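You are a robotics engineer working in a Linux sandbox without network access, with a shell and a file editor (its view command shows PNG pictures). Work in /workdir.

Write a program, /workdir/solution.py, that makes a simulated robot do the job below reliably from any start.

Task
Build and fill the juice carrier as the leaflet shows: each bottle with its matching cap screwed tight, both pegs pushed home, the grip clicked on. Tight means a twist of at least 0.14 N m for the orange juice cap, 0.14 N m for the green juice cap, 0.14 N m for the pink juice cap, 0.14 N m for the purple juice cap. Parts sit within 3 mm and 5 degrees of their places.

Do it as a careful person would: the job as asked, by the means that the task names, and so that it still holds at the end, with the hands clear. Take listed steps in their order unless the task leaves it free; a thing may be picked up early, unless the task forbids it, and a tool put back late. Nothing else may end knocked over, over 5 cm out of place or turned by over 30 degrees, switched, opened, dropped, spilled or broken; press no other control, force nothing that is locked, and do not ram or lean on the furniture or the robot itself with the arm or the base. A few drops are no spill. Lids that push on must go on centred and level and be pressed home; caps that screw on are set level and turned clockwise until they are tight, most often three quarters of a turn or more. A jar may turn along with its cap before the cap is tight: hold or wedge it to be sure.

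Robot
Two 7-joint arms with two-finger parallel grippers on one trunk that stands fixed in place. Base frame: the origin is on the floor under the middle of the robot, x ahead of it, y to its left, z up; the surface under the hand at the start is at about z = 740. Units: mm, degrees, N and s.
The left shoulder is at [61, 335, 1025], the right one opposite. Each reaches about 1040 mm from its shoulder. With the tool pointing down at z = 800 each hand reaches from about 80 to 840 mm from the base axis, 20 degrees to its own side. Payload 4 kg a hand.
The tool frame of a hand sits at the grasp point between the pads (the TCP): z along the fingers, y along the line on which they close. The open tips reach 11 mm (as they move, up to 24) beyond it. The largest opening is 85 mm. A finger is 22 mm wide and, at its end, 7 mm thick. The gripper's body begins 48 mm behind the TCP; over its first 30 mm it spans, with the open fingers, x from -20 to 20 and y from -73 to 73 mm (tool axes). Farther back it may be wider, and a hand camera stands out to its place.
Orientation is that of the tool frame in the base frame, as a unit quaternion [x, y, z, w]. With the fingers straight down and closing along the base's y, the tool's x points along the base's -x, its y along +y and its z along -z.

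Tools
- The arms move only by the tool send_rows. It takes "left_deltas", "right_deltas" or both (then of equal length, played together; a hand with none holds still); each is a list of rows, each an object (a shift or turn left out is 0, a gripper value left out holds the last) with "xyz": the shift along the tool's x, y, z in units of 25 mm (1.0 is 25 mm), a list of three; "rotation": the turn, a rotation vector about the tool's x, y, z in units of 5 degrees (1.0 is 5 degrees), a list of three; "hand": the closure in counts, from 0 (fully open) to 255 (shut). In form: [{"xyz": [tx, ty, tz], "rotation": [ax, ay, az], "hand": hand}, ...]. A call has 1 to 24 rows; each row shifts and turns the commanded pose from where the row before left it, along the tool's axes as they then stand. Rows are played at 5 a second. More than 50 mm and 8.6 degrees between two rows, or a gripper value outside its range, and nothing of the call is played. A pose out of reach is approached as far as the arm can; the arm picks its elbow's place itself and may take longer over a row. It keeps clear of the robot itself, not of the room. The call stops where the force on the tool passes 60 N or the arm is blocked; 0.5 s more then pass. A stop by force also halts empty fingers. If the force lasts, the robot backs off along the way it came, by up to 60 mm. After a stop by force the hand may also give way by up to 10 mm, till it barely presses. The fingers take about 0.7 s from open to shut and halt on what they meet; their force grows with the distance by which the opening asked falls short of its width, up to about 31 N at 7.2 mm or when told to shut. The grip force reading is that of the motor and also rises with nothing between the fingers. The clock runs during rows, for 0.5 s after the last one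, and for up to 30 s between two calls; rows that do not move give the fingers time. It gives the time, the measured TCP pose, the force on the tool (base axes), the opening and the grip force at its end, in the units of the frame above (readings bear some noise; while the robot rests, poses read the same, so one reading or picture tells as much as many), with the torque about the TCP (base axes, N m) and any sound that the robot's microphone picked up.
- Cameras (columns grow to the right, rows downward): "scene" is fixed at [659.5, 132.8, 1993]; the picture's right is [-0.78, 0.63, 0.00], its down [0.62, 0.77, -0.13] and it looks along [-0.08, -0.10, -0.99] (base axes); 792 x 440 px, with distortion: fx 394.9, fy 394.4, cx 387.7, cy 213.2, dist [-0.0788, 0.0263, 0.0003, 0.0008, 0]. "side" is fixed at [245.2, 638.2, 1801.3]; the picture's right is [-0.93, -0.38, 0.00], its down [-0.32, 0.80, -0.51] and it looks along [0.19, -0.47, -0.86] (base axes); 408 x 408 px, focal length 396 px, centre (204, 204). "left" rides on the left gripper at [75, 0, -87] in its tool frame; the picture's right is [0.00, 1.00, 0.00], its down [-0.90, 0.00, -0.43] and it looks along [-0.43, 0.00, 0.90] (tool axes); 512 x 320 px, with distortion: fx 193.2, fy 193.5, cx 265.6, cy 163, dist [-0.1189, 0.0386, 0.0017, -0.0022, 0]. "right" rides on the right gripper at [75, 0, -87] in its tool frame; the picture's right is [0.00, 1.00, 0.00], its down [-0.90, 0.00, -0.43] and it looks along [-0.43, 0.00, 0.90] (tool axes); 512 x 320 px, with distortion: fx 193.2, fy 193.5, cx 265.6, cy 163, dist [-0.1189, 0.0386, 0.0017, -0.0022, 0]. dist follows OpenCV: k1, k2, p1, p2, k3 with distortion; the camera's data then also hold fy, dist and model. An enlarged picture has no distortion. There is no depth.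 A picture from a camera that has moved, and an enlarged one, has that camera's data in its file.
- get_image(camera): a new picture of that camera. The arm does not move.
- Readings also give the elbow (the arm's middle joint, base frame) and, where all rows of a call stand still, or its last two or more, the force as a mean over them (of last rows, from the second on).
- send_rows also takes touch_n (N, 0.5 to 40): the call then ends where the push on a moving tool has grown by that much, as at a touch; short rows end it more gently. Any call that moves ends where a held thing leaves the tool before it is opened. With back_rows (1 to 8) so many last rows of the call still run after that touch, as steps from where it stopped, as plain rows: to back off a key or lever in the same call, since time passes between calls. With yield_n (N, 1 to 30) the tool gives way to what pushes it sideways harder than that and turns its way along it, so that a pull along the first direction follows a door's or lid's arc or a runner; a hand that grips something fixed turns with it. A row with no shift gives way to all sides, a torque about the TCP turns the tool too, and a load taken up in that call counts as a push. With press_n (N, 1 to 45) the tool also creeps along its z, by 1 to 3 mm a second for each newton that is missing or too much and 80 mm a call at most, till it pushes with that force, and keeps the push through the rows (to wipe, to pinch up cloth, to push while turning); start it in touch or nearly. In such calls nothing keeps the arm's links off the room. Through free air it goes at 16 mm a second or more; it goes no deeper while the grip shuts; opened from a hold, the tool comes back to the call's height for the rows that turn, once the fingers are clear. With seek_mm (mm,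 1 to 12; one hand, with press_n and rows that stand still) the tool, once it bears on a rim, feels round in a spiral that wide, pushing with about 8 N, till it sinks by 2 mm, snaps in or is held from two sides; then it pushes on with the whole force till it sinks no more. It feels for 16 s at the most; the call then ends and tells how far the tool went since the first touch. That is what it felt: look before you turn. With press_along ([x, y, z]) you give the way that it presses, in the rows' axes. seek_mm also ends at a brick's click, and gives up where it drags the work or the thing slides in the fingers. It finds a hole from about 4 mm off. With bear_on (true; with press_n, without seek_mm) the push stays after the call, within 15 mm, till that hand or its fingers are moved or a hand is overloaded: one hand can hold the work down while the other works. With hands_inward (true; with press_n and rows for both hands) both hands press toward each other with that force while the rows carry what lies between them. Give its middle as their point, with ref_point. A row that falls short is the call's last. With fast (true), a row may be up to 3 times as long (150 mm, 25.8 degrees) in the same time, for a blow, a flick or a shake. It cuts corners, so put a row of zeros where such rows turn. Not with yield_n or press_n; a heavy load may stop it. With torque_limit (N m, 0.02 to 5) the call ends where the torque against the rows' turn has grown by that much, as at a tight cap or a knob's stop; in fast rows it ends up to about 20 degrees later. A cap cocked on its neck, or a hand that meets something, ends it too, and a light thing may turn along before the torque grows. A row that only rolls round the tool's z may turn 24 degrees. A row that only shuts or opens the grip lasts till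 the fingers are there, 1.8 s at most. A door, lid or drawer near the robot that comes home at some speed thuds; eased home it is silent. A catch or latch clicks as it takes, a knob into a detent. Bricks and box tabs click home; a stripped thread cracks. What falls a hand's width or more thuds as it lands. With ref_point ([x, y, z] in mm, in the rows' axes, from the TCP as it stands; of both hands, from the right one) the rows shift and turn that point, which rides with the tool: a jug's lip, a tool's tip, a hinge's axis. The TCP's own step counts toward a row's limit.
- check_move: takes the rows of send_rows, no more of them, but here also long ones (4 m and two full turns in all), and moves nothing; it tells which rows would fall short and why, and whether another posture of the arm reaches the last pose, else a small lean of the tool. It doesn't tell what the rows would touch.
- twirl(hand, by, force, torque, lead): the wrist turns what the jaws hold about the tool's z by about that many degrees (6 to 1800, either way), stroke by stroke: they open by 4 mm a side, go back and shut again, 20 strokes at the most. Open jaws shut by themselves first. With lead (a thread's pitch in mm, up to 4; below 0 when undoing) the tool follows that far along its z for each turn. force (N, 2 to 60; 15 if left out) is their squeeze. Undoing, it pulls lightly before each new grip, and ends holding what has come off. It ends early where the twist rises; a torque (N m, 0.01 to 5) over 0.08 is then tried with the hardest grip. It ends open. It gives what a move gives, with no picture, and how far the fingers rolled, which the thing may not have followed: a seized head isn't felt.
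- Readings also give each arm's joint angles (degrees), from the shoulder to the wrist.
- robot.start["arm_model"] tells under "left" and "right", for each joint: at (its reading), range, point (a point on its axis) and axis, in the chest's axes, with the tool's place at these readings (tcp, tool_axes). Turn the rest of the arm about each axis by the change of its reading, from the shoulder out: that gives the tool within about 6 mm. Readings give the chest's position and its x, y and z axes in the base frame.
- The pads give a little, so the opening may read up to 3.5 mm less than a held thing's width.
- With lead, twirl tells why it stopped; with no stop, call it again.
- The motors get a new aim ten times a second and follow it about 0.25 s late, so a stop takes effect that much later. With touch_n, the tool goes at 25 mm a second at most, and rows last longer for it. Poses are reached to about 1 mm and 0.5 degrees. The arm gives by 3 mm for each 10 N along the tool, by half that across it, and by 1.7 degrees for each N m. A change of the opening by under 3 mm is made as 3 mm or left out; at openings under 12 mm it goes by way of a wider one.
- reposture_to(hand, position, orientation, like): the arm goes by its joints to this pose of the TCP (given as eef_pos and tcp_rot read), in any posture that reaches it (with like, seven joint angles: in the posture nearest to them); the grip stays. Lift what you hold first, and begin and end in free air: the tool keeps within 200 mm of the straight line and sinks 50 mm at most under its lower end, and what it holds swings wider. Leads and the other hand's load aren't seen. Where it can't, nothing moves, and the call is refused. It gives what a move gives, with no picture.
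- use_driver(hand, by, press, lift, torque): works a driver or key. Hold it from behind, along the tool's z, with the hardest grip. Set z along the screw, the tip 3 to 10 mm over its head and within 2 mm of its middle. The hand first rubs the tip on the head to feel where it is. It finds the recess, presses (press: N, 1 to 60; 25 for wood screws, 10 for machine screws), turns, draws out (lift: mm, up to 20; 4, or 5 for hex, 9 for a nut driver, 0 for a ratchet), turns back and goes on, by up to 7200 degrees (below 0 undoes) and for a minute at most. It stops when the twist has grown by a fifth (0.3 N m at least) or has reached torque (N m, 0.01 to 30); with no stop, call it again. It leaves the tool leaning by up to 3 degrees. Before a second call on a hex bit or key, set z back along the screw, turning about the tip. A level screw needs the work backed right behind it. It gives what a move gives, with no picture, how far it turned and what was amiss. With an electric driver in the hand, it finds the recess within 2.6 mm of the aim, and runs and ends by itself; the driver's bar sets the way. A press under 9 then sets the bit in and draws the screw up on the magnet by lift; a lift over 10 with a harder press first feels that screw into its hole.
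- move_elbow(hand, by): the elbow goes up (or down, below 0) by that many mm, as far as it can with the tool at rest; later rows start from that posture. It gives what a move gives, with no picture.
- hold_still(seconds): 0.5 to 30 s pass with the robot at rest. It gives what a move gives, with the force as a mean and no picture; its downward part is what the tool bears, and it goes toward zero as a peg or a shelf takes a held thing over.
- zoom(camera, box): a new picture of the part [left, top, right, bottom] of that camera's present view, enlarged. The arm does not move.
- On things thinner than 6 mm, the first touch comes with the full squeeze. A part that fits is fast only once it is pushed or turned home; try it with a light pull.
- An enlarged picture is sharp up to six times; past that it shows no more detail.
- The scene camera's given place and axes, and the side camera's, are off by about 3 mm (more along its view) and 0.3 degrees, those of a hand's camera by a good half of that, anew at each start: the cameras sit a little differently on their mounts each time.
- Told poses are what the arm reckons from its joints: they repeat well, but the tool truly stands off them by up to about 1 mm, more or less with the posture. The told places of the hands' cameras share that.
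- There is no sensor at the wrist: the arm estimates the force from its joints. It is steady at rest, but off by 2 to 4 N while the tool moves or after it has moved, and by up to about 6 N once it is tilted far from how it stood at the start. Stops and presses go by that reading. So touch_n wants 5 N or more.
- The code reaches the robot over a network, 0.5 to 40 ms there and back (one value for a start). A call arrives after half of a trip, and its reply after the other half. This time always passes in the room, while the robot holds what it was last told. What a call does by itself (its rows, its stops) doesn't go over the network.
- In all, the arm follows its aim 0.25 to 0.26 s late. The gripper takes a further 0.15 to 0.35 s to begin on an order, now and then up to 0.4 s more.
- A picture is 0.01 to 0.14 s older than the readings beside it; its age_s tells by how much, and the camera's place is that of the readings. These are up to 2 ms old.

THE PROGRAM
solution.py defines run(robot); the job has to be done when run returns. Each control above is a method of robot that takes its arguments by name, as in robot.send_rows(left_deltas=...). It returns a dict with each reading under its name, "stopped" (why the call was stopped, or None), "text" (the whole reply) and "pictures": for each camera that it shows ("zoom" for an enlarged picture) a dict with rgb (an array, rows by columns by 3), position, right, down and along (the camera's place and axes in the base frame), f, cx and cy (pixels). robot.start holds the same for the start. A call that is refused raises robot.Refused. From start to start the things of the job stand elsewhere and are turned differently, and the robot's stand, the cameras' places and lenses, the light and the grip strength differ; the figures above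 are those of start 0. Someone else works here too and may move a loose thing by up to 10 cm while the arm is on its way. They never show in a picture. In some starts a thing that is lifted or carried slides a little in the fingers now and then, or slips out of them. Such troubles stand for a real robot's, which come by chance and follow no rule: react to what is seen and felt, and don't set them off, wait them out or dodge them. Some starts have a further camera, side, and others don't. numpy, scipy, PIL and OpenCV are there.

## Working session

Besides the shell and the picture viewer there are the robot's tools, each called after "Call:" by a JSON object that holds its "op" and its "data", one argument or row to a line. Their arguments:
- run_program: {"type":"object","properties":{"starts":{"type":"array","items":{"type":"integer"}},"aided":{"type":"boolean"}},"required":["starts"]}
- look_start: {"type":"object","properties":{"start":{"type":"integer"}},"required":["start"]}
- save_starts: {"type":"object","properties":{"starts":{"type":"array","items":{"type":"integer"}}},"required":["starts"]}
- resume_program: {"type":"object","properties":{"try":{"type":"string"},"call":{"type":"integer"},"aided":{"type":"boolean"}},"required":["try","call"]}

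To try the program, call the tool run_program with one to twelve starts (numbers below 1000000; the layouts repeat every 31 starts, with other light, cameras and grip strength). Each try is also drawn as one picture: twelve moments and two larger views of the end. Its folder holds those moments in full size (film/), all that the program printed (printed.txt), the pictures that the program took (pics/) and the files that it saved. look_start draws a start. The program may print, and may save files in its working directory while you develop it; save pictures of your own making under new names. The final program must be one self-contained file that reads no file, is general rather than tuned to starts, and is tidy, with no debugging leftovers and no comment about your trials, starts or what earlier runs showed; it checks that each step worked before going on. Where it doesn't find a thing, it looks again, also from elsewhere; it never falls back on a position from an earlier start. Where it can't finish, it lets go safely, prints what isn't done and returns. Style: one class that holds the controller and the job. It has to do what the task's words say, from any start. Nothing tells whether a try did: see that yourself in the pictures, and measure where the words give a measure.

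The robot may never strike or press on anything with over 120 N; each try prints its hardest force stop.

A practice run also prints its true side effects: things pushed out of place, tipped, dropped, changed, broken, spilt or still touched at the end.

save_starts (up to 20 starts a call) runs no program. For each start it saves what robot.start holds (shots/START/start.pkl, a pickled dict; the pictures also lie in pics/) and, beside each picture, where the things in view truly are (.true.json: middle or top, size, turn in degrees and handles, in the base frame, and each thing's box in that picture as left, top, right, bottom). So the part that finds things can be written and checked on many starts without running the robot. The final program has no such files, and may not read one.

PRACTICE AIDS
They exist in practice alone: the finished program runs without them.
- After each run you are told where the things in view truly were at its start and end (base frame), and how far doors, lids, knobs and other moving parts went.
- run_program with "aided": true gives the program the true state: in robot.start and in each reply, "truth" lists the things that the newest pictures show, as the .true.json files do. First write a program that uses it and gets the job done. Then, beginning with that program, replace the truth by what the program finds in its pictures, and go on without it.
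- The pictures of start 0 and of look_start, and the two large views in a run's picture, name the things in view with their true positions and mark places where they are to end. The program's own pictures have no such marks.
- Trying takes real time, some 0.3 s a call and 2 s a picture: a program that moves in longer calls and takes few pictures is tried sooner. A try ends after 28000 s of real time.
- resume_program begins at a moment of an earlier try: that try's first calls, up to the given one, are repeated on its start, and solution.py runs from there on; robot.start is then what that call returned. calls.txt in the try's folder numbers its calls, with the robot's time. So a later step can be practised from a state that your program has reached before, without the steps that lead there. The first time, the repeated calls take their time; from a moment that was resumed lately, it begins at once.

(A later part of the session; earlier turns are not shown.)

```bash
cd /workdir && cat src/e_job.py
```

```text
    # -------------------------------------------------------------- planning

    def choose(self, name, pose, goals, grasps, rise=20.0, hands=SIDE):
        """Cost, hand, grasp and goal of the best way to take a thing from that pose to one of the goals."""
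        points, options = self.obstacles(name), []
        for hand, hold in itertools.product(hands, grasps):
            tool = pose @ hold["pick"]
            cost = self.effort(hand, tool)
            if cost < np.inf:
                ready = within_reach(hand, tool @ frame(-85 * Z))
                cost = hold["cost"] + max(cost, strain(hand, frame(25 * Z) @ tool), min(20, strain(hand, ready)) / 2)
            for goal in goals if cost < np.inf else ():
                tool = goal @ hold["pose"]
                placing = max(self.effort(hand, tool), strain(hand, frame(rise * Z) @ tool))
                options.append((cost + placing, hand, hold, goal))
        best, known = (np.inf, None, None, None), {}

        def crowding(tool, width, opening):
            key = tool.tobytes()
            if key not in known:
                known[key] = self.crowding(tool, width, opening, points)
            return known[key]

        for cost, hand, hold, goal in sorted(options, key=rank):
            if cost >= best[0]:
                break
            cost += crowding(pose @ hold["pick"], hold["width"], hold["opening"])
            if cost < best[0]:
                cost += crowding(frame(3 * Z) @ goal @ hold["pose"], hold["width"], min(85, hold["width"] + 8))
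            if cost < best[0]:
                best = (cost, hand, hold, goal)
        return best

    def free_places(self, name, hands=SIDE, taken=None):
        """Poses on the table with room round them, away from the base or from the taken pose, the handiest first."""
        grid = np.array(list(itertools.product(range(330, 760, 25), range(-450, 451, 25))), float)
        taken = place_of(self.pose("base") if taken is None else taken)
        room = np.minimum(cKDTree(self.obstacles(name)[:, :2]).query(grid)[0], norm(grid - taken[:2], axis=1) - 150)
        room -= norm(model_of(name)["corners"][:, :2], axis=1).max()
        here = place_of(self.pose(name))[:2]
        taker = max(hands, key=lambda hand: SIDE[hand] * here[1])
        spans = [norm(grid - SHOULDER[:2] * (1, side), axis=1) for side in (SIDE[taker], np.sign(here[1]))]
        cost = np.abs(spans[0] - 520) + 2 * (spans[1] - 650).clip(0)
        cost += 0.6 * norm(grid - here, axis=1) + 4 * (70 - room).clip(0)
        places = []
        for k in np.argsort(cost):
            if room[k] > 20 and len(places) < 4 and all(norm(grid[k] - other) > 70 for other in places):
                places.append(grid[k])
        return [frame((*place, self.table), yaw) for place in places for yaw in range(0, 360, 30)]

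    def plan(self, name, goals, rise, hands=SIDE):
        """Hand, grasp and goal to take a part to one of the goals. An awkward one is first moved to a better place."""
        kind = kind_of(name)
        cost, *choice = self.choose(name, self.pose(name), goals, GRASPS[kind], rise, hands)
        if cost > 9 and name not in RACK_SLOTS and not self.is_on_neck(name):
            stops = [(self.choose(name, place, goals, GRASPS[kind], rise, hands)[0], place)
                     for place in self.free_places(name, hands) if yaw_of(place) % 360 < SYMMETRY[kind] - 1]
            least = min([later for later, _ in stops], default=np.inf)
            places = [place @ frame(yaw=yaw) for later, place in stops if later <= least + 2
                      for yaw in range(0, 360, SYMMETRY[kind])]
            first, *move = self.choose(name, self.pose(name), places, ROUGH_GRASPS[kind])
            if max(first, least) + 3 < cost:
                self.relocate(name, *move)
                self.survey(name)
                cost, *choice = self.choose(name, self.pose(name), goals, GRASPS[kind], rise, hands)
        if cost == np.inf:
            self.make_room(name)
        return choice

    def way_from(self, name, taken):
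        """Cost, hand, grasp and goal of the best way to move a thing away from that pose."""
        return self.choose(name, self.pose(name), self.free_places(name, taken=taken), ROUGH_GRASPS[kind_of(name)])

    def make_room(self, name):
        """For a part that cannot be gripped: moves its nearest neighbour away or drags it clear. Ends this attempt."""
        skin = apply(self.pose(name), model_of(name)["skin"])
        staying = (name, "base", "rack", "leaflet", "handle", *self.built)
        distances = {other: cKDTree(skin).query(self.corners(other))[0].min() for other in self.things
                     if other not in staying and not self.has_fallen(other)}
        for other in sorted(distances, key=distances.get):
            cost, *move = self.way_from(other, self.pose(name)) if distances[other] < 70 else [np.inf]
            if cost < np.inf:
                self.relocate(other, *move)
                break
        else:
            if self.is_loose(name) and np.ptp(skin[:, 2]) < 55:
                self.drag(name, *self.way_to_drag(name))
        raise Setback(f"there was no room to grip the {name}")

    def way_to_drag(self, name):
        """Hand, pose with the shut fingers behind or on top of a low part, and the shift that takes it into the open."""
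        skin, points = apply(self.pose(name), model_of(name)["skin"]), self.obstacles(name)
        top, room, options = skin[skin[:, 2] > skin[:, 2].max() - 2].mean(0), cKDTree(points), []
        for heading in range(0, 360, 10):
            shift = apply(frame(yaw=heading), 60 * X)
            track = [skin + share * shift for share in (0.15, 0.3, 0.45, 0.6, 0.8, 1)]
            gaps = [min(40, room.query(station)[0].min()) for station in track]
            cost = abs((top + shift)[0] - 520) / 3 + max(0, abs((top + shift)[1]) - 450)
            cost += 1500 * (depths_in(np.vstack(track) + Z, self.bodies(name)).max(0) > 0).mean()
            options.append((cost - gaps[-1] - 3 * min(gaps), heading, shift))
        shift, options = min(options)[2], []
        behind = top - unit(shift) * (14 + ((top - skin[skin[:, 2] > top[2] - 6]) @ unit(shift)).max())
        strokes = (0, behind - 2 * Z, 1.15 * shift + 2 * Z), (8, top, shift - Z)
        for (cost, start, stroke), hand, heading, lean, spin in itertools.product(
                strokes, SIDE, range(0, 360, 45), (0, 25, 50), range(0, 360, 60)):
            tool = frame(start, heading) @ turn(lean * Y) @ DOWN @ frame(-20 * Z, spin)
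            tool = frame((start[2] - lowest_point(tool, 0)) * Z) @ tool
            cost += lean / 10 + sum(self.effort(hand, frame(way) @ tool) for way in (30 * Z, stroke))
            options.append((cost, hand, tool, stroke))
        for cost, hand, tool, stroke in sorted(options, key=rank):
            stations = [frame(way) @ tool for way in (30 * Z, 0 * Z, stroke / 2, stroke)]
            if cost < np.inf and min(self.clearance(station, 0, points) for station in stations) > 2.5:
                return hand, tool, stroke
        raise Setback(f"the {name} is out of reach")

    def drag(self, name, hand, tool, stroke):
        """Lowers the shut fingers from that pose till they touch, then makes the stroke: first its rise or fall."""
        self.reach(hand, frame(30 * Z) @ tool, 0)
        self.slide(hand, frame(-14 * Z) @ tool, 3, touch_n=6)
        for way in (stroke * Z, stroke * (X + Y)):
            self.slide(hand, frame(way) @ self.aim[hand], 5)
        self.doubt(name)
        self.slide(hand, frame(30 * Z) @ self.aim[hand], 10)

    def seats(self, name, *seats):
        """The poses that a part may have in those seats in the base."""
        yaws = range(0, 360, SYMMETRY[kind_of(name)])
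        return [self.pose("base") @ seat @ frame(yaw=yaw) for seat in seats for yaw in yaws]

    # -------------------------------------------------------------- picking and placing

    def observe(self, name, views, shift, angle):
        """Notes exactly where pictures show a thing."""
        result = self.refine(name, views, shift, angle)
        loose = self.is_loose(name)
        if result["count"] < 30 and not loose:
            return
        if result["support"] < 0.3 or (loose and result["share"] < 0.25):
            self.doubt(name)
            raise Setback(f"the {name} is not where it was")
        self.note(name, result["pose"])

    def inspect(self, hand, name, tool, shift=4.0, angle=4.0):
        """Looks at a thing from that pose of the hand."""
        self.reach(hand, tool)
        self.observe(name, [self.picture(hand, self.corners(name), 20)], shift, angle)

    def grip(self, hand, name, hold):
        """Goes in with the open fingers and shuts them on a thing."""
        tool = self.pose(name) @ hold["pick"]
        tool = frame(max(0, self.table + 0.8 - lowest_point(tool, hold["width"])) * Z) @ tool
        self.slide(hand, tool @ frame(-40 * Z), gap=hold["opening"])
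        arrived = self.slide(hand, tool, 10, touch_n=8)
        if arrived:
            self.set_gap(hand, 0)
        if not (arrived and -4 < self.gap(hand) - hold["width"] < hold["slack"]):
            self.set_gap(hand, hold["opening"])
            if self.has_fallen(name):
                self.missed[hand].append(tool)
            self.doubt(name)
            raise Setback(f"the fingers {'missed' if arrived else 'met something beside'} the {name}")
        along = place_of(inv(self.pose(name) @ hold["pick"]) @ self.tool(hand)) * (1, 0, 1)
        self.held[hand] = name, frame(-along) @ inv(hold["pose"])
        self.grip_gap[hand] = min(self.gap(hand), hold["width"])

    def take(self, hand, name, hold):
        """Looks at a thing from close by, grips it and lifts it. A cap stays on its bottle."""
        self.inspect(hand, name, self.pose(name) @ hold["pick"] @ frame(-85 * Z))
        self.grip(hand, name, hold)
        way = self.pose(name)[:3, 2] if name in self.racked else Z
        self.origin, self.racked = self.things.pop(name), [other for other in self.racked if other != name]
        if not self.is_on_neck(name):
            self.slide(hand, frame((30 if name == "handle" else 25) * way) @ self.aim[hand], 10)

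    def let_go(self, hand, opening, back=45.0):
        """Opens the fingers and draws them back."""
        if self.held[hand]:
            name = self.held[hand][0]
            self.things[name], self.held[hand] = self.pose(name), None
        self.set_gap(hand, opening)
        self.slide(hand, within_reach(hand, self.aim[hand] @ frame(-back * Z)), 20)

    def carry(self, hand, goal):
        """Takes the held thing to that pose."""
        tool = goal @ inv(self.held[hand][1])
        if is_level(tool) != is_level(self.aim[hand]):
            self.prepare(hand, tool)
        self.travel(hand, tool)

    def lower(self, hand, goal, step=5.0, touch=6.0):
        """Moves the held thing straight to that pose, or till it touches. Returns how far it is short."""
        tool = goal @ inv(self.held[hand][1])
        way = unit(place_of(tool) - place_of(self.aim[hand]))
        self.slide(hand, tool, step, touch_n=touch)
        return (place_of(tool) - place_of(self.tool(hand))) @ way

    def set_down(self, hand, goal):
        """Puts the held thing down at that pose."""
        name = self.held[hand][0]
        self.carry(hand, frame(25 * Z) @ goal)
        self.check_load(hand, [self.picture(hand, self.corners(name), 20)])
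        self.carry(hand, frame(22 * Z) @ goal)
        self.lower(hand, frame(-1.5 * Z) @ goal)
        self.let_go(hand, self.gap(hand) + (10 if name in RACK_SLOTS else 24))
        self.things[name] = goal

    def put_aside(self, hand):
        """Stands the held thing on a free place, or else puts it back where it was."""
        (name, held), points = self.held[hand], self.obstacles(self.held[hand][0])
        places = [] if name in ("base", "handle") else self.free_places(name, [hand])
        costs = [self.effort(hand, place @ inv(held)) for place in places]
        costs = [cost + self.crowding(frame(3 * Z) @ place @ inv(held), self.gap(hand), self.gap(hand), points)
                 if cost < 30 else cost for cost, place in zip(costs, places)]
        self.set_down(hand, [*places, self.origin][np.argmin([*costs, 30])])

    def relocate(self, name, hand, hold, goal):
        if hand is None:
            raise Setback(f"there is no way to move the {name}")
        self.take(hand, name, hold)
        self.set_down(hand, goal)

    def check_load(self, hand, views):
        """Fits the held thing to pictures: it may have slid or swung between the pads, a board even far."""
        name, axes = self.held[hand][0], self.tool(hand) @ frame(16 * Z)
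        near = (0.3, 0.4, 1.2, 0.4, 0.8, 0.4) if len(views) == 1 else (1.4, 0.5, 2, 0.5, 2, 0.5)
        swung = [moved(self.pose(name), axes, (0, 0, 0, 0, angle, 0)) for angle in range(-54, 55, 12)
                 if name in RACK_SLOTS and len(views) > 1]
        result = fit_twice(model_of(name), self.pose(name), views, near, (4, 0.5, 5, 0.5, 6, 0.5), axes,
                           self.bodies(name), swung)
        self.seen(name, views, result)
        self.held[hand] = (name, inv(self.tool(hand)) @ result["pose"])

    def side_view(self, hand, host, *names):
        """A picture of things by that hand's camera, made to agree with what is known of the host's pose."""
        view, model = self.picture(hand, self.corners(host, *names), 5), model_of(host)
        result = fit(model, self.pose(host), [view], (1.2, 1.2, 1.2, 0.1, 0.1, 0.1),
                     frame(apply(self.pose(host), model["middle"])), self.bodies(host))
        self.seen(host, [view], result)
        if result["support"] > 0.4:
            view = {**view, "pose": self.pose(host) @ inv(result["pose"]) @ view["pose"]}
        return view

    def watch(self, hand, name, later):
        """Takes the free hand to where it sees the other's load from the side. Returns whether it got there."""
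        points, across = apply(self.pose(name), model_of(name)["edges"][:, 0]), self.aim[OTHER[hand]][:3, 1]
        post = self.vantage(hand, points[::len(points) // 50], lambda ray: abs(ray @ across), name, later)
        if post is not None:
            with contextlib.suppress(Setback):
                self.prepare(hand, post)
                self.travel(hand, post, 85)
                return True
        self.park(hand)
        return False

    def line_up(self, hand, hosts, place, seat):
        """Carries the held part to a place before its seat, both relative to the last host. Both hands look at them."""
        (name, held), other = self.held[hand], OTHER[hand]
        self.carry(hand, self.pose(hosts[-1]) @ place)
        seated = self.pose(hosts[-1]) @ seat @ inv(held)
        watched = self.watch(other, name, [seated, seated @ frame(-70 * Z)])
        for _ in range(3):
            self.carry(hand, self.pose(hosts[-1]) @ place)
            views = [self.picture(hand, self.corners(name, *hosts), 3)]
< truncated lines 265-491 >
...   self.insert(name, seats, (78 - height,), 25 * Y)

    def fit_divider(self, name):
        seat = frame(12 * Z, 90)
        if name in self.racked and abs((inv(self.pose("rack")) @ self.pose(name))[0, 3]) < 20:
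            self.free_divider(seat)
        self.insert(name, [seat], (60, 8), 95 * X)

    def free_divider(self, seat):
        """Slides the divider along its slot till one end stands out far enough from the handle board to be gripped."""
        start, points, options = self.pose("divider"), self.obstacles("divider"), []
        for side in (-1, 1):
            end = start @ frame(42 * side * X)
            later = min(100, self.choose("divider", end, self.seats("divider", seat), GRASPS["divider"], 68)[0])
            for hand, pitch, roll in itertools.product(SIDE, (-20, -30, -40), (0, 8, -8)):
                pusher = frame((-72 * side, 0, 52)) @ turn(roll * X) @ grasp((0, 0, 0), 0, 0, 90, pitch)["pose"]
                cost = sum(self.effort(hand, tool) + max(0, 10 - self.clearance(tool, 0, points))
                           for tool in (start @ pusher, end @ pusher))
                options.append((cost + later + abs(roll) / 4, hand, side, pusher))
        _, hand, side, pusher = min(options, key=rank)
        self.inspect(hand, "divider", start @ pusher @ frame(-85 * Z))
        start = self.pose("divider")
        ready = start @ frame(-7 * side * X) @ pusher
        self.slide(hand, ready @ frame(-45 * Z), gap=0)
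        if not self.slide(hand, ready, 10, touch_n=8):
            raise Setback("the fingers met something beside the divider")
        self.slide(hand, start @ frame(42 * side * X) @ pusher, 6, touch_n=8)
        self.things["divider"] = start @ frame((inv(start) @ self.tool(hand) @ inv(pusher))[0, 3] * X)
        self.slide(hand, self.aim[hand] @ frame(-45 * Z))

    def fit_bottle(self, name):
        self.insert(name, [frame((*CELLS[name.split()[0]], 12))], (66, 8), 0 * X, slant=3)

    def fit_cap(self, name):
        bottle = name.replace("cap", "bottle")
        seats = [self.pose(bottle) @ frame(CAP_HEIGHT * Z, yaw) for yaw in range(0, 360, 30)]
        hand, hold, goal = self.plan(name, seats, 20)
        seat = inv(self.pose(bottle)) @ goal
        self.take(hand, name, hold)
        for _ in range(3):
            on_neck = self.is_on_neck(name)
            if not on_neck:
                self.line_up(hand, ["base", bottle], seat @ frame(27 * Z - 40 * hold["pose"][:3, 0]), seat)
                goal = self.pose(bottle) @ seat
                self.carry(hand, goal @ frame(22 * Z))
                on_neck = self.feed(hand, goal @ frame(4.5 * Z), (7.5,))
            if on_neck and self.screw_on(hand, hold, goal[2, 3]):
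                break
            self.slide(hand, frame(20 * Z) @ self.aim[hand], 3)
        else:
            raise Setback(f"the {name} does not screw on")
        self.let_go(hand, 50)
        self.things[name] = self.pose(bottle) @ seat
        self.built.append(name)
        self.inspect(hand, "base", self.aim[hand] @ frame(-50 * Z), 5, 6)

    def regrip(self, hand, tool):
        """Takes the cap anew from that pose, while it sits on the neck."""
        self.set_gap(hand, 50)
        self.slide(hand, tool, 3, touch_n=8)
        self.set_gap(hand, 0)
        self.check_hold(hand)

    def screw_on(self, hand, hold, height):
        """Turns the held cap till it is tight at that height. If it does not run down, it is taken off again.

        The tool is first set square over the neck, as a leaning one climbs off the cap while it turns.
        """
        name = self.held[hand][0]
        goal = frame((*place_of(self.pose(name))[:2], height), yaw_of(self.pose(name)))
        square = goal @ hold["pose"]
        self.lower(hand, goal @ frame(-3 * Z), 2)
        self.regrip(hand, frame(3.5 * Z) @ square)
        self.held[hand] = name, inv(hold["pose"])
        reply = self.call("twirl", hand=hand, by=900, force=20, torque=TIGHT, lead=PITCH)
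        self.reset_aim(hand)
        self.regrip(hand, frame((square - self.aim[hand])[2, 3] * Z) @ self.aim[hand])
        if "twist" not in str(reply["stopped"]) or reply["fingers rolled"] < 270:
            self.call("twirl", hand=hand, by=-600, force=20, lead=-PITCH)
            self.reset_aim(hand)
            self.set_gap(hand, 0)
            return False
        # Last turns with the hardest grip, till the twist is felt to last or the whole carrier has turned along.
        for _ in range(4):
            rows = [{}] * 2 + [{"rotation": [0, 0, 0.3]}] * 4 + [{}] * 2
            twist = self.call("send_rows", **{f"{hand}_deltas": rows}, press_n=8)[f"{hand}_moment"][2]
            if twist - reply[f"{hand}_moment"][2] > TIGHT:
                break
        self.reset_aim(hand)
        self.slide(hand, self.aim[hand] @ frame(-1.5 * Z, -8), 1)      # the bottle stands square in its cell again
        return True

    def fit_handle(self, name):
        self.insert(name, [frame(12 * Z)], (66, 30, 8), 60 * Z)

    def wall(self, hand):
        """The base's pose, turned so that its x axis points out of the peg hole on that hand's side."""
        base = self.pose("base")
        return base @ frame(yaw=0 if base[1, 0] * SIDE[hand] > 0 else 180)

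    def peg_in(self, hand):
        """The peg that is in the hole on that hand's side."""
        back = inv(self.wall(hand))
        return next((peg for peg in PEGS if peg in self.built and (back @ self.pose(peg))[0, 3] > 0), None)

    def stand_by(self, hand, x, gap, distance):
        """Brings the finger tips level with the peg hole, that far from touching at x. Returns the touching pose."""
        touching = self.wall(hand) @ grasp((x, 0, 59.5), gap, gap, 180, -25, inset=0)["pose"] @ frame(11 * X)
        clear, near = [frame(d * self.wall(hand)[:3, 0]) @ touching for d in (distance + 12, distance)]
        self.prepare(hand, clear)
        self.travel(hand, clear @ frame(-60 * Z), gap)
        if not self.slide(hand, clear, 12, touch_n=8):
            raise Setback("the fingers met something beside the carrier")
        self.slide(hand, near, 6)
        return touching

    def squeeze(self, hand, home):
        """Pushes a peg till the tool is at home, while the other hand backs the carrier. Returns what is left."""
        other, inward = OTHER[hand], -self.wall(hand)[:3, 0]
        backing = self.stand_by(other, WALL, 44, 3)
        start = dict(self.aim)
        for advance in np.arange(3, 50, 2.5):
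            free = self.slide_both({hand: frame(advance * inward) @ start[hand],
                                    other: frame(-advance * inward) @ start[other]}, 4)
            short = place_of(home - self.tool(hand) + self.tool(other) - backing) @ inward
            push = (self.force(other) - self.force(hand)) @ inward / 2
            if not free or short < -6 or push > (40 if 2 < short < 16 else 26):
                break
        self.slide_both({arm: self.tool(arm) for arm in SIDE}, 4)
        self.note("base", frame(place_of(self.tool(other) - backing) @ inward * inward) @ self.pose("base"))
        self.slide(other, frame(12 * inward) @ self.aim[other], 6)
        self.slide(other, self.aim[other] @ frame(-60 * Z), 20)
        return short

    def fit_peg(self, name):
        """Pushes a peg into a free hole, with the hand on that side."""
        leftmost = max((peg for peg in PEGS if peg in self.things), key=lambda peg: self.pose(peg)[1, 3])
        hand = min(SIDE, key=lambda hand: (self.peg_in(hand) is not None, (hand == "left") != (name == leftmost)))
        seat = inv(self.pose("base")) @ self.wall(hand) @ frame(PEG_SEAT)
        _, hold, _ = self.plan(name, [self.pose("base") @ seat @ frame(10 * X)], 20, [hand])
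        self.take(hand, name, hold)
        self.carry(hand, self.pose("base") @ seat @ frame((100, 0, 15)))
        for _ in range(3):
            self.line_up(hand, ["base"], seat @ frame(32 * X), seat)
            self.slide(hand, self.pose("base") @ seat @ frame(24 * X) @ inv(self.held[hand][1]), 3)
            self.lower(hand, self.pose("base") @ seat @ frame(12 * X), 1.5, 15)
            self.observe("base", [self.picture(hand, self.corners(name, "base"), 3)], 4, 3)
            if self.squeeze(hand, self.pose("base") @ seat @ inv(self.held[hand][1])) < 15:
                break
            self.slide(hand, frame(15 * self.pose(name)[:3, 0]) @ self.aim[hand], 3)
        else:
            raise Setback(f"the {name} does not go in")
        self.let_go(hand, 30)
        self.built.append(name)

    def peg_standing_out(self, hand):
        """How far the peg on that hand's side is from home, as seen from straight above."""
        seat = self.wall(hand) @ frame(PEG_SEAT)
        self.reach(hand, upright_tool(hand, place_of(seat) + 180 * Z) @ frame(-75 * X))
        return self.misfit(hand, self.peg_in(hand), inv(self.pose("base")) @ seat)[0, 3]

    def press_pegs(self, _):
        """Looks at both pegs, and pushes with the shut fingers on one that is not home."""
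        for hand in SIDE:
            distance = self.peg_standing_out(hand)
            if distance > 1.3:
                self.squeeze(hand, self.stand_by(hand, PEG_SEAT[0] + 8.75, 0, distance + 3))
                self.slide(hand, frame(12 * self.wall(hand)[:3, 0]) @ self.aim[hand], 6)
                self.slide(hand, self.aim[hand] @ frame(-60 * Z), 20)
                if self.peg_standing_out(hand) > 2.2:
                    raise Setback("a peg is not home")

    def fit_grip(self, name):
        self.sounds.clear()
        hand, hold, goal = self.plan(name, self.seats(name, frame(183 * Z)), 30)
        seat = inv(self.pose("handle")) @ goal
        self.take(hand, name, hold)
        self.line_up(hand, ["handle"], seat @ frame((0, 25, 24)), seat)
        goal = self.pose("handle") @ seat
        self.carry(hand, goal @ frame(24 * Z))
        self.ease_in(hand, goal @ frame(17 * Z), 6, 0.8)
        if self.lower(hand, goal @ frame(-2 * Z), 2, 7) > 8:
            raise Setback("the grip does not go over the handle")
        self.let_go(hand, 28, 30)
        self.things[name] = goal
        self.built.append(name)

    def click_grip(self, name):
        """Presses the grip down with the shut fingers till it snaps in."""
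        tips = [grasp((0, 0, 20), 0, 0, yaw, inset=0)["pose"] for yaw in (0, 180)]
        _, hand, tip = min(((self.effort(hand, self.pose(name) @ tip), hand, tip) for hand in SIDE for tip in tips),
                           key=rank)
        self.inspect(hand, name, self.pose(name) @ tip @ frame(-70 * Z), 2, 2)
        pusher = self.pose(name) @ tip
        self.slide(hand, pusher @ frame(-30 * Z), gap=0)
        self.slide(hand, pusher @ frame(-5 * Z), 10)
        for depth in range(0, 42, 3):
            self.aim[hand], rows = pusher @ frame(depth * Z), rows_along(self.aim[hand], [pusher @ frame(depth * Z)])
            if self.call("send_rows", **{f"{hand}_deltas": rows})["stopped"]:
                self.reset_aim(hand)
            if self.reading["stopped"] or self.force(hand)[2] > (20 if self.sounds else 50):
                break
        self.slide(hand, pusher @ frame(-70 * Z), 15)
        if not self.sounds:
            raise Setback("the grip did not click")

    # -------------------------------------------------------------- the job

    def recover(self):
        """After a setback: draws the hands back, and puts down what is held."""
        for hand, load in sorted(self.held.items(), key=lambda item: item[1] is not None):
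            self.reset_aim(hand)
            way = -50 * self.aim[hand][:3, 2]
            if load:
                way = 35 * self.pose(load[0])[:3, 0] if load[0] in PEGS else 80 * Z
            if self.aim[hand][2, 3] < self.table + 250:
                self.slide(hand, within_reach(hand, frame(way) @ self.aim[hand]), 10, touch_n=15)
        for hand in SIDE:
            if self.held[hand]:
                name = self.held[hand][0]
                self.park(OTHER[hand])
                if kind_of(name) in PINCH_LINES and not self.astray:
                    self.survey("base")
                self.put_aside(hand)
                if kind_of(name) in PINCH_LINES:
                    self.doubt(name)

    def clear_hands(self):
        """Lowers whatever is still held onto the table or what stands on it, lets go, and takes both hands away."""
        for hand in SIDE:
            if self.held[hand]:
                self.reset_aim(hand)
                corners = self.corners(self.held[hand][0])
                inward = corners.mean(0)[:2].clip((400, -520), (900, 520)) - corners.mean(0)[:2]
                for way in ((*inward, 0), (self.table - corners[:, 2].min()) * Z):
                    self.slide(hand, frame(way) @ self.aim[hand], 10, touch_n=6)
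                self.let_go(hand, self.gap(hand) + 12)
        self.park_both()

    def steps(self):
        """The steps that are still to do, in the leaflet's order: title, the thing that it needs, and method."""
        parts = [(f"{colour} slat {k}", self.fit_slat) for colour in ("plain", "green") for k in (1, 2)]
        parts += [("divider", self.fit_divider), *[(f"{colour} bottle", self.fit_bottle) for colour in CELLS]]
        parts += [*[(f"{colour} cap", self.fit_cap) for colour in CELLS], ("handle", self.fit_handle)]
        parts += [(peg, self.fit_peg) for peg in PEGS]
        steps = [("placing the base", "base", self.place_base), *[(name, name, step) for name, step in parts],
                 ("pressing the pegs", "base", self.press_pegs),
                 ("grip", "grip", self.fit_grip), ("clicking the grip", "grip", self.click_grip)]
        return [step for step in steps if step[0] not in self.built + self.finished]

    def attempt(self, title, action):
        try:
            action()
        except (Setback, self.robot.Refused, ValueError, LookupError, cv2.error) as trouble:
            print(f"{title}: {trouble}")
            return False
        return True

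    def do_step(self, title, name, step):
        self.survey(name)
        for other in KIT:
            for _ in range(4):
                if self.has_fallen(other):
                    self.turn_up(other)
        step(name)
        if title != name:
            self.finished.append(title)

    def run(self):
        setbacks = []
        while self.steps():
            title, name, step = self.steps()[0]
            if not self.attempt(title, lambda: self.do_step(title, name, step)):
                setbacks.append(title)
                recovered = any(self.attempt("drawing back", self.recover) for _ in range(3))
                if not recovered or setbacks.count(title) > 11:
                    break
        any(self.attempt("clearing the hands", self.clear_hands) for _ in range(3))
        left = [title for title, _, _ in self.steps()]
        print(f"Not done: {', '.join(left)}." if left else "The carrier is built and filled.")
```

```bash
cd /workdir && cat src/z6.py src/y.py; cat lint.py
```

```text
class Racker(Dev):
    """Builds without bottles, then drops a peg on the empty rack again and again."""
    trials = 0

    def steps(self):
        return [s for s in super().steps() if s[1].split()[-1] not in ("bottle", "cap", "grip") and s[0] != "pressing the pegs"]

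    def fit_peg(self, name):
        rng = np.random.default_rng(int(os.getcwd().split("start")[-1]) + self.trials)
        if self.trials >= 5:
            return super().fit_peg(name)
        spot = place_of(self.pose("rack") @ frame((rng.uniform(-40, 40), rng.uniform(-145, 45), rng.uniform(48, 70))))
        goals = [frame(spot, yaw) for yaw in rng.uniform(0, 360, 8)]
        cost, hand, hold, goal = self.choose(name, self.pose(name), goals, ROUGH_GRASPS["peg"])
        if cost == np.inf:
            if self.way_from(name, self.pose("rack"))[0] < np.inf:
                self.relocate(name, *self.way_from(name, self.pose("rack"))[1:]); self.trials += 0
                raise Setback("moved")
            self.make_room(name)
        self.take(hand, name, hold)
        self.carry(hand, goal)
        self.trials += 1
        log("## DROP", self.trials, (inv(self.pose("rack")) @ goal)[:3, 3].round(), "clock", self.reading["clock"])
        self.set_gap(hand, self.gap(hand) + 12)
        self.slide(hand, self.aim[hand] @ frame(-20 * Z), 10)
        self.set_gap(hand, 0)
        self.check_hold(hand)

    def run(self):
        setbacks = []
        while self.steps():
            title, name, step = self.steps()[0]
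            if not self.attempt(title, lambda: self.do_step(title, name, step)):
                setbacks.append((title, self.trials))
                recovered = any(self.attempt("drawing back", self.recover) for _ in range(3))
                if not recovered or setbacks.count(setbacks[-1]) > 6:
                    break
            if "peg 1" in self.built: break
        print("trials", self.trials, "built", "peg 1" in self.built)


def run(robot):
    Racker(robot).run()


def run(robot):
    print(os.getcwd())
    make(robot).run()
import ast,collections,re
src=open('solution.py').read(); tree=ast.parse(src)
words=collections.Counter(re.findall(r'\w+',src))
for n in ast.walk(tree):
    if isinstance(n,ast.FunctionDef):
        if words[n.name]<2 and n.name!='__init__': print('unused def',n.name)
        loads={x.id for x in ast.walk(n) if isinstance(x,ast.Name) and isinstance(x.ctx,ast.Load)}
        stores={x.id for x in ast.walk(n) if isinstance(x,ast.Name) and isinstance(x.ctx,ast.Store)}|{a.arg for a in n.args.args}
        for s in stores-loads-{'_','self'}: print('unused',n.name,s)
        tops={m.name for m in tree.body if isinstance(m,ast.FunctionDef)}
        for s in stores&tops: print('shadows',n.name,s)
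for n in tree.body:
    if isinstance(n,ast.Assign):
        for x in ast.walk(n.targets[0]):
            if isinstance(x,ast.Name) and words[x.id]<2: print('unused const',x.id)
    if isinstance(n,(ast.Import,ast.ImportFrom)):
        for a in n.names:
            if words[a.asname or a.name]<2: print('unused import',a.name)
for a in set(re.findall(r'self\.(\w+)',src)):
    if words[a]<2: print('attr once',a)
for i,l in enumerate(src.split('\n'),1):
    if len(l)>120: print(i,len(l),l.strip()[:60])
import solution; print('ok',len(src.split('\n')))
```

```bash
cd /workdir && ./build.sh dev.py z6.py
```

```text
ok 0.6
```

Call:
{"op": "run_program", "data": {
  "starts": [97071,91331,101663,94775,99367]
}}

```text
start 97071: the program ran to its end; ended at 1438 s after 519 calls; force stops 0; side effects: none; picture: runs/066_start97071/film.png
truly, at the start (base frame, mm): carrier base middle [757.0, -130.0, 779.0], turned 157.0 degrees; plain slat middle [612.0, 120.0, 767.0], turned -93.0 degrees; green slat middle [577.0, 122.0, 767.0], turned -93.0 degrees; plain slat middle [682.0, 117.0, 767.0], turned -93.0 degrees; green slat middle [647.0, 119.0, 767.0], turned -93.0 degrees; cross divider middle [717.0, 115.0, 782.0], turned -93.0 degrees; handle board middle [757.0, 113.0, 844.0], turned -93.0 degrees; locking peg middle [634.0, 219.0, 748.0], turned 162.0 degrees; locking peg middle [760.0, 395.0, 748.0], turned 131.0 degrees; mango juice bottle middle [458.0, -14.0, 799.0], turned 175.0 degrees; lime juice bottle middle [591.0, -312.0, 799.0], turned -85.0 degrees; guava juice bottle middle [603.0, -594.0, 799.0], turned 29.0 degrees; grape juice bottle middle [597.0, -205.0, 799.0], turned 133.0 degrees; orange juice cap middle [663.0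, -480.0, 747.0], turned 47.0 degrees; green juice cap middle [755.0, -402.0, 747.0], turned -101.0 degrees; pink juice cap middle [687.0, -296.0, 747.0], turned 63.0 degrees
truly, at the end (base frame, mm): carrier base middle [438.0, 5.0, 779.0], turned 105.0 degrees; plain slat middle [377.0, -12.0, 767.0], turned -75.0 degrees; green slat middle [378.0, -12.0, 797.0], turned -75.0 degrees; plain slat middle [498.0, 21.0, 767.0], turned -75.0 degrees; green slat middle [498.0, 22.0, 797.0], turned -75.0 degrees; cross divider middle [438.0, 5.0, 782.0], turned 15.0 degrees; handle board middle [438.0, 5.0, 844.0], turned -75.0 degrees; locking peg middle [579.0, 364.0, 748.0], turned 90.0 degrees; locking peg middle [631.0, -20.0, 748.0], turned 141.0 degrees; mango juice bottle middle [331.0, 223.0, 799.0], turned -178.0 degrees; lime juice bottle middle [591.0, -312.0, 799.0], turned -85.0 degrees; guava juice bottle middle [603.0, -594.0, 799.0], turned 29.0 degrees; grape juice bottle middle [597.0, -205.0, 799.0], turned 133.0 degrees; orange juice cap middle [663.0, -480.0, 747.0], turned 47.0 degrees; green juice cap middle [755.0, -402.0, 747.0], turned -101.0 degrees; pink juice cap middle [687.0, -296.0, 747.0], turned 63.0 degrees
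peg 1: the peg 1 slipped out of the fingers
peg 1: there was no room to grip the peg 1
peg 1: there was no room to grip the peg 1
peg 1: the peg 1 slipped out of the fingers
peg 1: the fingers met something beside the peg 1
peg 1: the fingers met something beside the peg 1
peg 1: the fingers met something beside the peg 1
peg 1: the fingers met something beside the peg 1
peg 1: the fingers met something beside the peg 1
peg 1: there was no room to grip the peg 1
trials 2 built False

start 91331: the program ran to its end; ended at 2349 s after 689 calls; force stops 0; side effects: none; picture: runs/066_start91331/film.png
truly, at the start (base frame, mm): carrier base middle [501.0, -41.0, 779.0], turned 159.0 degrees; plain slat middle [474.0, 150.0, 767.0], turned -79.0 degrees; green slat middle [440.0, 143.0, 767.0], turned -79.0 degrees; plain slat middle [543.0, 164.0, 767.0], turned -79.0 degrees; green slat middle [508.0, 157.0, 767.0], turned -79.0 degrees; cross divider middle [577.0, 170.0, 782.0], turned -79.0 degrees; handle board middle [616.0, 178.0, 844.0], turned -79.0 degrees; locking peg middle [950.0, 103.0, 748.0], turned 117.0 degrees; locking peg middle [467.0, 387.0, 748.0], turned -143.0 degrees; mango juice bottle middle [747.0, 16.0, 799.0], turned -136.0 degrees; lime juice bottle middle [703.0, -139.0, 799.0], turned -31.0 degrees; guava juice bottle middle [430.0, -208.0, 799.0], turned -136.0 degrees; grape juice bottle middle [571.0, -205.0, 799.0], turned -117.0 degrees; orange juice cap middle [646.0, -244.0, 747.0], turned -27.0 degrees; green juice cap middle [438.0, -341.0, 747.0], turned -110.0 degrees; pink juice cap middle [661.0, -469.0, 747.0], turned 122.0 degrees
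truly, at the end (base frame, mm): carrier base middle [457.0, -37.0, 779.0], turned -75.0 degrees; plain slat middle [517.0, -22.0, 767.0], turned -75.0 degrees; green slat middle [517.0, -21.0, 797.0], turned -75.0 degrees; plain slat middle [397.0, -53.0, 767.0], turned -75.0 degrees; green slat middle [397.0, -53.0, 797.0], turned -75.0 degrees; cross divider middle [457.0, -37.0, 782.0], turned -165.0 degrees; handle board middle [458.0, -37.0, 844.0], turned -75.0 degrees; locking peg middle [950.0, 103.0, 748.0], turned 117.0 degrees; locking peg middle [595.0, 180.0, 760.0], turned 97.0 degrees; mango juice bottle middle [747.0, 16.0, 799.0], turned -136.0 degrees; lime juice bottle middle [703.0, -139.0, 799.0], turned -31.0 degrees; guava juice bottle middle [430.0, -208.0, 799.0], turned -136.0 degrees; grape juice bottle middle [571.0, -205.0, 799.0], turned -117.0 degrees; orange juice cap middle [646.0, -244.0, 747.0], turned -27.0 degrees; green juice cap middle [438.0, -341.0, 747.0], turned -110.0 degrees; pink juice cap middle [661.0, -469.0, 747.0], turned 122.0 degrees
peg 1: the peg 1 slipped out of the fingers
peg 1: the peg 1 slipped out of the fingers
peg 1: the peg 1 slipped out of the fingers
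peg 1: the peg 1 slipped out of the fingers
peg 1: the peg 1 is nowhere to be seen
peg 1: the peg 1 is nowhere to be seen
peg 1: the peg 1 is nowhere to be seen
peg 1: the peg 1 is nowhere to be seen
peg 1: the peg 1 is nowhere to be seen
peg 1: the fingers met something beside the peg 1
trials 4 built False

start 101663: the program ran to its end; ended at 1578 s after 513 calls; force stops 0; side effects: none; picture: runs/066_start101663/film.png
truly, at the start (base frame, mm): carrier base middle [497.0, 28.0, 779.0], turned -27.0 degrees; plain slat middle [578.0, 271.0, 767.0], turned -71.0 degrees; green slat middle [545.0, 260.0, 767.0], turned -71.0 degrees; plain slat middle [644.0, 294.0, 767.0], turned -71.0 degrees; green slat middle [611.0, 282.0, 767.0], turned -71.0 degrees; cross divider middle [677.0, 305.0, 782.0], turned -71.0 degrees; handle board middle [715.0, 318.0, 844.0], turned -71.0 degrees; locking peg middle [818.0, 261.0, 748.0], turned -80.0 degrees; locking peg middle [438.0, 209.0, 748.0], turned 86.0 degrees; mango juice bottle middle [530.0, -147.0, 799.0], turned 150.0 degrees; lime juice bottle middle [701.0, -65.0, 799.0], turned -17.0 degrees; guava juice bottle middle [724.0, 117.0, 799.0], turned -107.0 degrees; grape juice bottle middle [548.0, -263.0, 799.0], turned 178.0 degrees; orange juice cap middle [449.0, -350.0, 747.0], turned -117.0 degrees; green juice cap middle [553.0, -349.0, 747.0], turned 32.0 degrees; pink juice cap middle [739.0, -202.0, 747.0], turned 149.0 degrees
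truly, at the end (base frame, mm): carrier base middle [438.0, 3.0, 779.0], turned 106.0 degrees; plain slat middle [498.0, 19.0, 767.0], turned -75.0 degrees; green slat middle [498.0, 19.0, 797.0], turned -75.0 degrees; plain slat middle [378.0, -14.0, 767.0], turned -74.0 degrees; green slat middle [378.0, -14.0, 797.0], turned -74.0 degrees; cross divider middle [438.0, 3.0, 782.0], turned 16.0 degrees; handle board middle [439.0, 3.0, 844.0], turned -74.0 degrees; locking peg middle [714.0, 267.0, 760.0], turned 106.0 degrees; locking peg middle [438.0, 209.0, 748.0], turned 86.0 degrees; mango juice bottle middle [530.0, -147.0, 799.0], turned 150.0 degrees; lime juice bottle middle [701.0, -65.0, 799.0], turned -17.0 degrees; guava juice bottle middle [724.0, 117.0, 799.0], turned -107.0 degrees; grape juice bottle middle [548.0, -263.0, 799.0], turned 178.0 degrees; orange juice cap middle [449.0, -350.0, 747.0], turned -117.0 degrees; green juice cap middle [553.0, -349.0, 747.0], turned 32.0 degrees; pink juice cap middle [739.0, -202.0, 747.0], turned 149.0 degrees
peg 1: the peg 1 slipped out of the fingers
peg 1: the fingers met something beside the peg 1
peg 1: the fingers met something beside the peg 1
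peg 1: the fingers missed the peg 1
peg 1: the peg 1 is nowhere to be seen
peg 1: the peg 1 is nowhere to be seen
peg 1: the peg 1 is nowhere to be seen
trials 1 built False

start 94775: the program ran to its end; ended at 1222 s after 536 calls; force stops 0; side effects: none; picture: runs/066_start94775/film.png
truly, at the start (base frame, mm): carrier base middle [509.0, -55.0, 779.0], turned 8.0 degrees; plain slat middle [592.0, 173.0, 767.0], turned -83.0 degrees; green slat middle [557.0, 169.0, 767.0], turned -83.0 degrees; plain slat middle [661.0, 182.0, 767.0], turned -83.0 degrees; green slat middle [626.0, 178.0, 767.0], turned -83.0 degrees; cross divider middle [696.0, 187.0, 782.0], turned -83.0 degrees; handle board middle [735.0, 192.0, 844.0], turned -83.0 degrees; locking peg middle [587.0, 338.0, 748.0], turned -10.0 degrees; locking peg middle [672.0, 299.0, 748.0], turned 112.0 degrees; mango juice bottle middle [647.0, -37.0, 799.0], turned -155.0 degrees; lime juice bottle middle [477.0, -401.0, 799.0], turned -109.0 degrees; guava juice bottle middle [729.0, -478.0, 799.0], turned 46.0 degrees; grape juice bottle middle [682.0, -300.0, 799.0], turned -74.0 degrees; orange juice cap middle [683.0, -368.0, 747.0], turned 98.0 degrees; green juice cap middle [474.0, -227.0, 747.0], turned -125.0 degrees; pink juice cap middle [447.0, -565.0, 747.0], turned -55.0 degrees
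truly, at the end (base frame, mm): carrier base middle [441.0, -19.0, 779.0], turned 105.0 degrees; plain slat middle [381.0, -35.0, 767.0], turned -75.0 degrees; green slat middle [381.0, -34.0, 797.0], turned -75.0 degrees; plain slat middle [502.0, -3.0, 767.0], turned -75.0 degrees; green slat middle [501.0, -4.0, 797.0], turned -76.0 degrees; cross divider middle [441.0, -19.0, 782.0], turned -165.0 degrees; handle board middle [441.0, -19.0, 844.0], turned -75.0 degrees; locking peg middle [587.0, 338.0, 748.0], turned -10.0 degrees; locking peg middle [424.0, 49.0, 799.0], turned 105.0 degrees; mango juice bottle middle [647.0, -37.0, 799.0], turned -155.0 degrees; lime juice bottle middle [477.0, -401.0, 799.0], turned -109.0 degrees; guava juice bottle middle [729.0, -478.0, 799.0], turned 46.0 degrees; grape juice bottle middle [682.0, -300.0, 799.0], turned -74.0 degrees; orange juice cap middle [683.0, -368.0, 747.0], turned 98.0 degrees; green juice cap middle [474.0, -227.0, 747.0], turned -125.0 degrees; pink juice cap middle [447.0, -565.0, 747.0], turned -55.0 degrees
placing the base: the fingers missed the base
divider: the divider slipped out of the fingers
peg 1: the peg 1 slipped out of the fingers
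peg 1: the peg 1 slipped out of the fingers
peg 1: the peg 1 slipped out of the fingers
peg 1: the peg 1 slipped out of the fingers
peg 1: the peg 1 slipped out of the fingers
trials 5 built True

start 99367: the program ran to its end; ended at 1332 s after 439 calls; force stops 0; side effects: none; picture: runs/066_start99367/film.png
truly, at the start (base frame, mm): carrier base middle [534.0, 6.0, 779.0], turned 103.0 degrees; plain slat middle [614.0, 188.0, 767.0], turned -90.0 degrees; green slat middle [579.0, 188.0, 767.0], turned -90.0 degrees; plain slat middle [684.0, 188.0, 767.0], turned -90.0 degrees; green slat middle [649.0, 188.0, 767.0], turned -90.0 degrees; cross divider middle [719.0, 187.0, 782.0], turned -90.0 degrees; handle board middle [759.0, 187.0, 844.0], turned -90.0 degrees; locking peg middle [771.0, 295.0, 748.0], turned -125.0 degrees; locking peg middle [472.0, 145.0, 748.0], turned 134.0 degrees; mango juice bottle middle [760.0, -433.0, 799.0], turned 98.0 degrees; lime juice bottle middle [522.0, -137.0, 799.0], turned -19.0 degrees; guava juice bottle middle [619.0, -512.0, 799.0], turned 55.0 degrees; grape juice bottle middle [641.0, -142.0, 799.0], turned -167.0 degrees; orange juice cap middle [414.0, -309.0, 747.0], turned -173.0 degrees; green juice cap middle [656.0, -279.0, 747.0], turned 76.0 degrees; pink juice cap middle [576.0, -261.0, 747.0], turned 146.0 degrees
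truly, at the end (base frame, mm): carrier base middle [437.0, 0.0, 779.0], turned 105.0 degrees; plain slat middle [377.0, -16.0, 767.0], turned -75.0 degrees; green slat middle [377.0, -16.0, 797.0], turned -75.0 degrees; plain slat middle [498.0, 16.0, 767.0], turned -75.0 degrees; green slat middle [498.0, 16.0, 797.0], turned -75.0 degrees; cross divider middle [437.0, 0.0, 782.0], turned 15.0 degrees; handle board middle [437.0, 0.0, 844.0], turned -75.0 degrees; locking peg middle [771.0, 295.0, 748.0], turned -125.0 degrees; locking peg middle [676.0, 171.0, 771.0], turned -91.0 degrees; mango juice bottle middle [760.0, -433.0, 799.0], turned 98.0 degrees; lime juice bottle middle [522.0, -137.0, 799.0], turned -19.0 degrees; guava juice bottle middle [619.0, -512.0, 799.0], turned 55.0 degrees; grape juice bottle middle [641.0, -142.0, 799.0], turned -167.0 degrees; orange juice cap middle [414.0, -309.0, 747.0], turned -173.0 degrees; green juice cap middle [656.0, -279.0, 747.0], turned 76.0 degrees; pink juice cap middle [576.0, -261.0, 747.0], turned 146.0 degrees
peg 1: the peg 1 slipped out of the fingers
peg 1: the peg 1 slipped out of the fingers
peg 1: the peg 1 is nowhere to be seen
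peg 1: the peg 1 is nowhere to be seen
peg 1: the peg 1 is out of reach
peg 1: the peg 1 is out of reach
peg 1: the peg 1 is out of reach
peg 1: the peg 1 is out of reach
trials 2 built False
```

```bash
cd /workdir; ls runs/066_start97071 | head; grep -n "## DROP" runs/066_start97071/log.txt; awk '/## DROP 2/{f=1} f' runs/066_start97071/log.txt | cut -c1-200 | head -120
```

```text
calls.txt
f001_top.jpg
f002.pkl
f002_base.jpg
f003.pkl
f003_orange_bottle.jpg
f004.pkl
f004_orange_bottle.jpg
f005_top.jpg
f006.pkl
119:## DROP 1 [-11. -98.  48.] clock 560.7
145:## DROP 2 [  1. -95.  52.] clock 777.7
## DROP 2 [  1. -95.  52.] clock 777.7
   [359] shut left 0.0 [0.8 0.3 0.4]
!! peg 1 RuntimeError('the peg 1 slipped out of the fingers')
== drawing back call 359 clock 781.6 real 825 cpu 163
== peg 1 call 360 clock 784.3 real 827 cpu 163
  f084 HUNT peg 1 at [627. 125. 760.] views 3: sup 0.74/271 col 0.47 mid [610.7  96.1 770.2] up [-0.   -0.69 -0.72] cpu 222
  f083 top(7): lel 0.53 AT [905, -219, 740] 3 d8 bab 0.80 rar 0.70 puc 1.02 pic 0.93 orc 0.86 grc 0.93 pub 0.66 pib 0.93 orb 0.28 grb 0.73 pe2 0.76 grg 1.03 ?lel 0.53 AT [905, -219, 740] 3 d8 ?orb 0.2
   take peg 1 right [ 596.   90.  786.  -34.  -38. -104.] [59. 76.  0. 43. 51. 80. -1.]
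  f085 inspect1 peg 1: sup 0.77/99 col 0.99 at [614.7  86.6 764.1] -92.4 d [-1.  -1.1  0.6] [ 0.  -0.1 -0.1]
   [380] stopped in row 4 (right hand): TOUCH; the commanded pose now lies on the row's line, as fa [] 
!! peg 1 RuntimeError('the fingers met something beside the peg 1')
== drawing back call 381 clock 858.9 real 994 cpu 224
== peg 1 call 382 clock 862.4 real 996 cpu 224
  f087 HUNT peg 1 at [627. 125. 760.] views 3: sup 0.53/221 col 0.30 mid [659.4 112.2 764.8] up [0.01 0.99 0.11] cpu 275
  f088 HUNT peg 1 at [610.  97. 780.] views 3: sup 0.75/312 col 0.41 mid [611.   95.7 770.3] up [ 0.    0.72 -0.69] cpu 331
  f086 top(4): lel 0.27 bab 0.80 rar 0.70 puc 1.02 pic 0.93 orc 0.85 grc 0.93 pub 0.67 pib 0.94 orb 0.28 grb 0.74 pe2 0.76 grg 1.01 ?lel 0.51 AT [906, -228, 740] 3 d8 ?orb 0.28
   take peg 1 left [596.  97. 786. -50. -32. 249.] [   2.   57.    0.  116. -120.   55.   46.]
  f089 inspect1 peg 1: sup 0.79/99 col 0.98 at [615.8  85.4 764.2] -92.1 d [-0.2 -0.4 -0.1] [0.  0.2 0.2]
   [406] stopped in row 4 (left hand): TOUCH; the commanded pose now lies on the row's line, as far [] 
!! peg 1 RuntimeError('the fingers met something beside the peg 1')
== drawing back call 407 clock 981.5 real 1254 cpu 333
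== peg 1 call 408 clock 984.2 real 1256 cpu 333
  f091 HUNT peg 1 at [626. 128. 760.] views 3: sup 0.51/242 col 0.30 mid [660.6 111.8 765.3] up [ 0.02 -0.99 -0.1 ] cpu 387
  f092 HUNT peg 1 at [611.  96. 780.] views 3: sup 0.77/306 col 0.51 mid [612.7  93.  770. ] up [-0.    0.72 -0.7 ] cpu 437
  f090 top(7): lel 0.53 AT [905, -219, 740] 3 d8 bab 0.77 rar 0.70 puc 1.02 pic 0.93 orc 0.82 grc 0.95 pub 0.69 pib 0.92 orb 0.29 grb 0.73 pe2 0.77 grg 1.02 ?lel 0.53 AT [905, -219, 740] 3 d8 ?orb 0.2
   take peg 1 right [ 594.   90.  789.  -33.  -39. -103.] [59. 74.  0. 45. 52. 79. -2.]
  f093 inspect1 peg 1: sup 0.76/101 col 1.00 at [618.3  80.9 764.4] -93.4 d [ 1.4  0.6 -0.4] [ 0.  -1.7 -1.8]
   [435] stopped in row 5 (right hand): TOUCH; the commanded pose now lies on the row's line, as fa [] 
!! peg 1 RuntimeError('the fingers met something beside the peg 1')
== drawing back call 436 clock 1104.7 real 1500 cpu 440
== peg 1 call 437 clock 1107.4 real 1502 cpu 440
  f095 HUNT peg 1 at [764.  96. 760.] views 3: sup 0.44/168 col 0.24 mid [759.   89.2 768.8] up [ 0.1  -0.03  0.99] cpu 485
  f096 HUNT peg 1 at [613.  92. 780.] views 3: sup 0.77/330 col 0.28 mid [617.7  90.  769.9] up [-0.    0.68  0.73] cpu 544
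  f094 top(7): lel 0.26 bab 0.78 rar 0.66 AT [721, 111, 741] -91 d7 puc 1.03 pic 0.93 orc 0.81 grc 0.94 pub 0.66 pib 0.92 orb 0.29 grb 0.72 pe2 0.76 grg 1.02 ?lel 0.51 AT [906, -228, 740] 3 d8 ?orb 0.
   take peg 1 left [601.  93. 788. -49. -33. 251.] [   3.   56.    0.  116. -123.   54.   45.]
  f097 inspect1 peg 1: sup 0.79/99 col 0.98 at [622.9  79.8 763.8] -90.9 d [-0.2 -0.2 -0.2] [ 0.  -0.3 -0.3]
   [464] stopped in row 5 (left hand): TOUCH; the commanded pose now lies on the row's line, as far [] 
!! peg 1 RuntimeError('the fingers met something beside the peg 1')
== drawing back call 465 clock 1228.3 real 1752 cpu 546
== peg 1 call 466 clock 1231.0 real 1754 cpu 546
  f099 HUNT peg 1 at [771. 122. 760.] views 3: sup 0.53/196 col 0.25 mid [766.3 112.1 772.1] up [0.03 0.97 0.25] cpu 592
  f100 HUNT peg 1 at [618.  90. 780.] views 3: sup 0.69/306 col 0.51 mid [622.5  83.8 770.3] up [-0.02 -0.7  -0.71] cpu 642
  f098 top(7): lel 0.53 AT [905, -219, 740] 3 d8 bab 0.79 rar 0.69 AT [725, 107, 741] -90 d6 puc 1.02 pic 0.93 orc 0.80 grc 0.93 pub 0.66 pib 0.94 orb 0.30 grb 0.74 pe2 0.77 grg 1.01 ?lel 0.53 AT [905
   take peg 1 left [605.  86. 787. -47. -35. 432.] [   5.   56.    0.  117. -129.   55. -131.]
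  f101 inspect1 peg 1: sup 0.75/103 col 0.90 at [628.2  73.6 764.7] -90.8 d [-0.2  0.3  0. ] [ 0.  -1.2 -1.2]
   [492] stopped in row 6 (left hand): TOUCH; the commanded pose now lies on the row's line, as far [] 
!! peg 1 RuntimeError('the fingers met something beside the peg 1')
== drawing back call 493 clock 1341.0 real 1962 cpu 644
== peg 1 call 494 clock 1343.7 real 1963 cpu 644
   [503] reposture left [-59.  21.   0.  73.   0.  86.  15.] [-59.3, 21.4, -0.1, 71.8, -0.1, 86.9, 15.5] None []
  f103 HUNT peg 1 at [626.  67. 760.] views 3: sup 0.66/328 col 0.41 mid [628.4  79.7 770.2] up [ 0.    0.71 -0.71] cpu 702
  f102 top(7): lel 0.29 bab 0.80 rar 0.60 puc 1.03 pic 0.93 orc 0.82 grc 0.93 pub 0.69 pib 0.93 orb 0.30 grb 0.73 pe2 0.77 grg 1.02 ?lel 0.51 AT [906, -228, 740] 3 d8 ?orb 0.30
!! peg 1 RuntimeError('there was no room to grip the peg 1')
== drawing back call 518 clock 1435.8 real 2117 cpu 707
```

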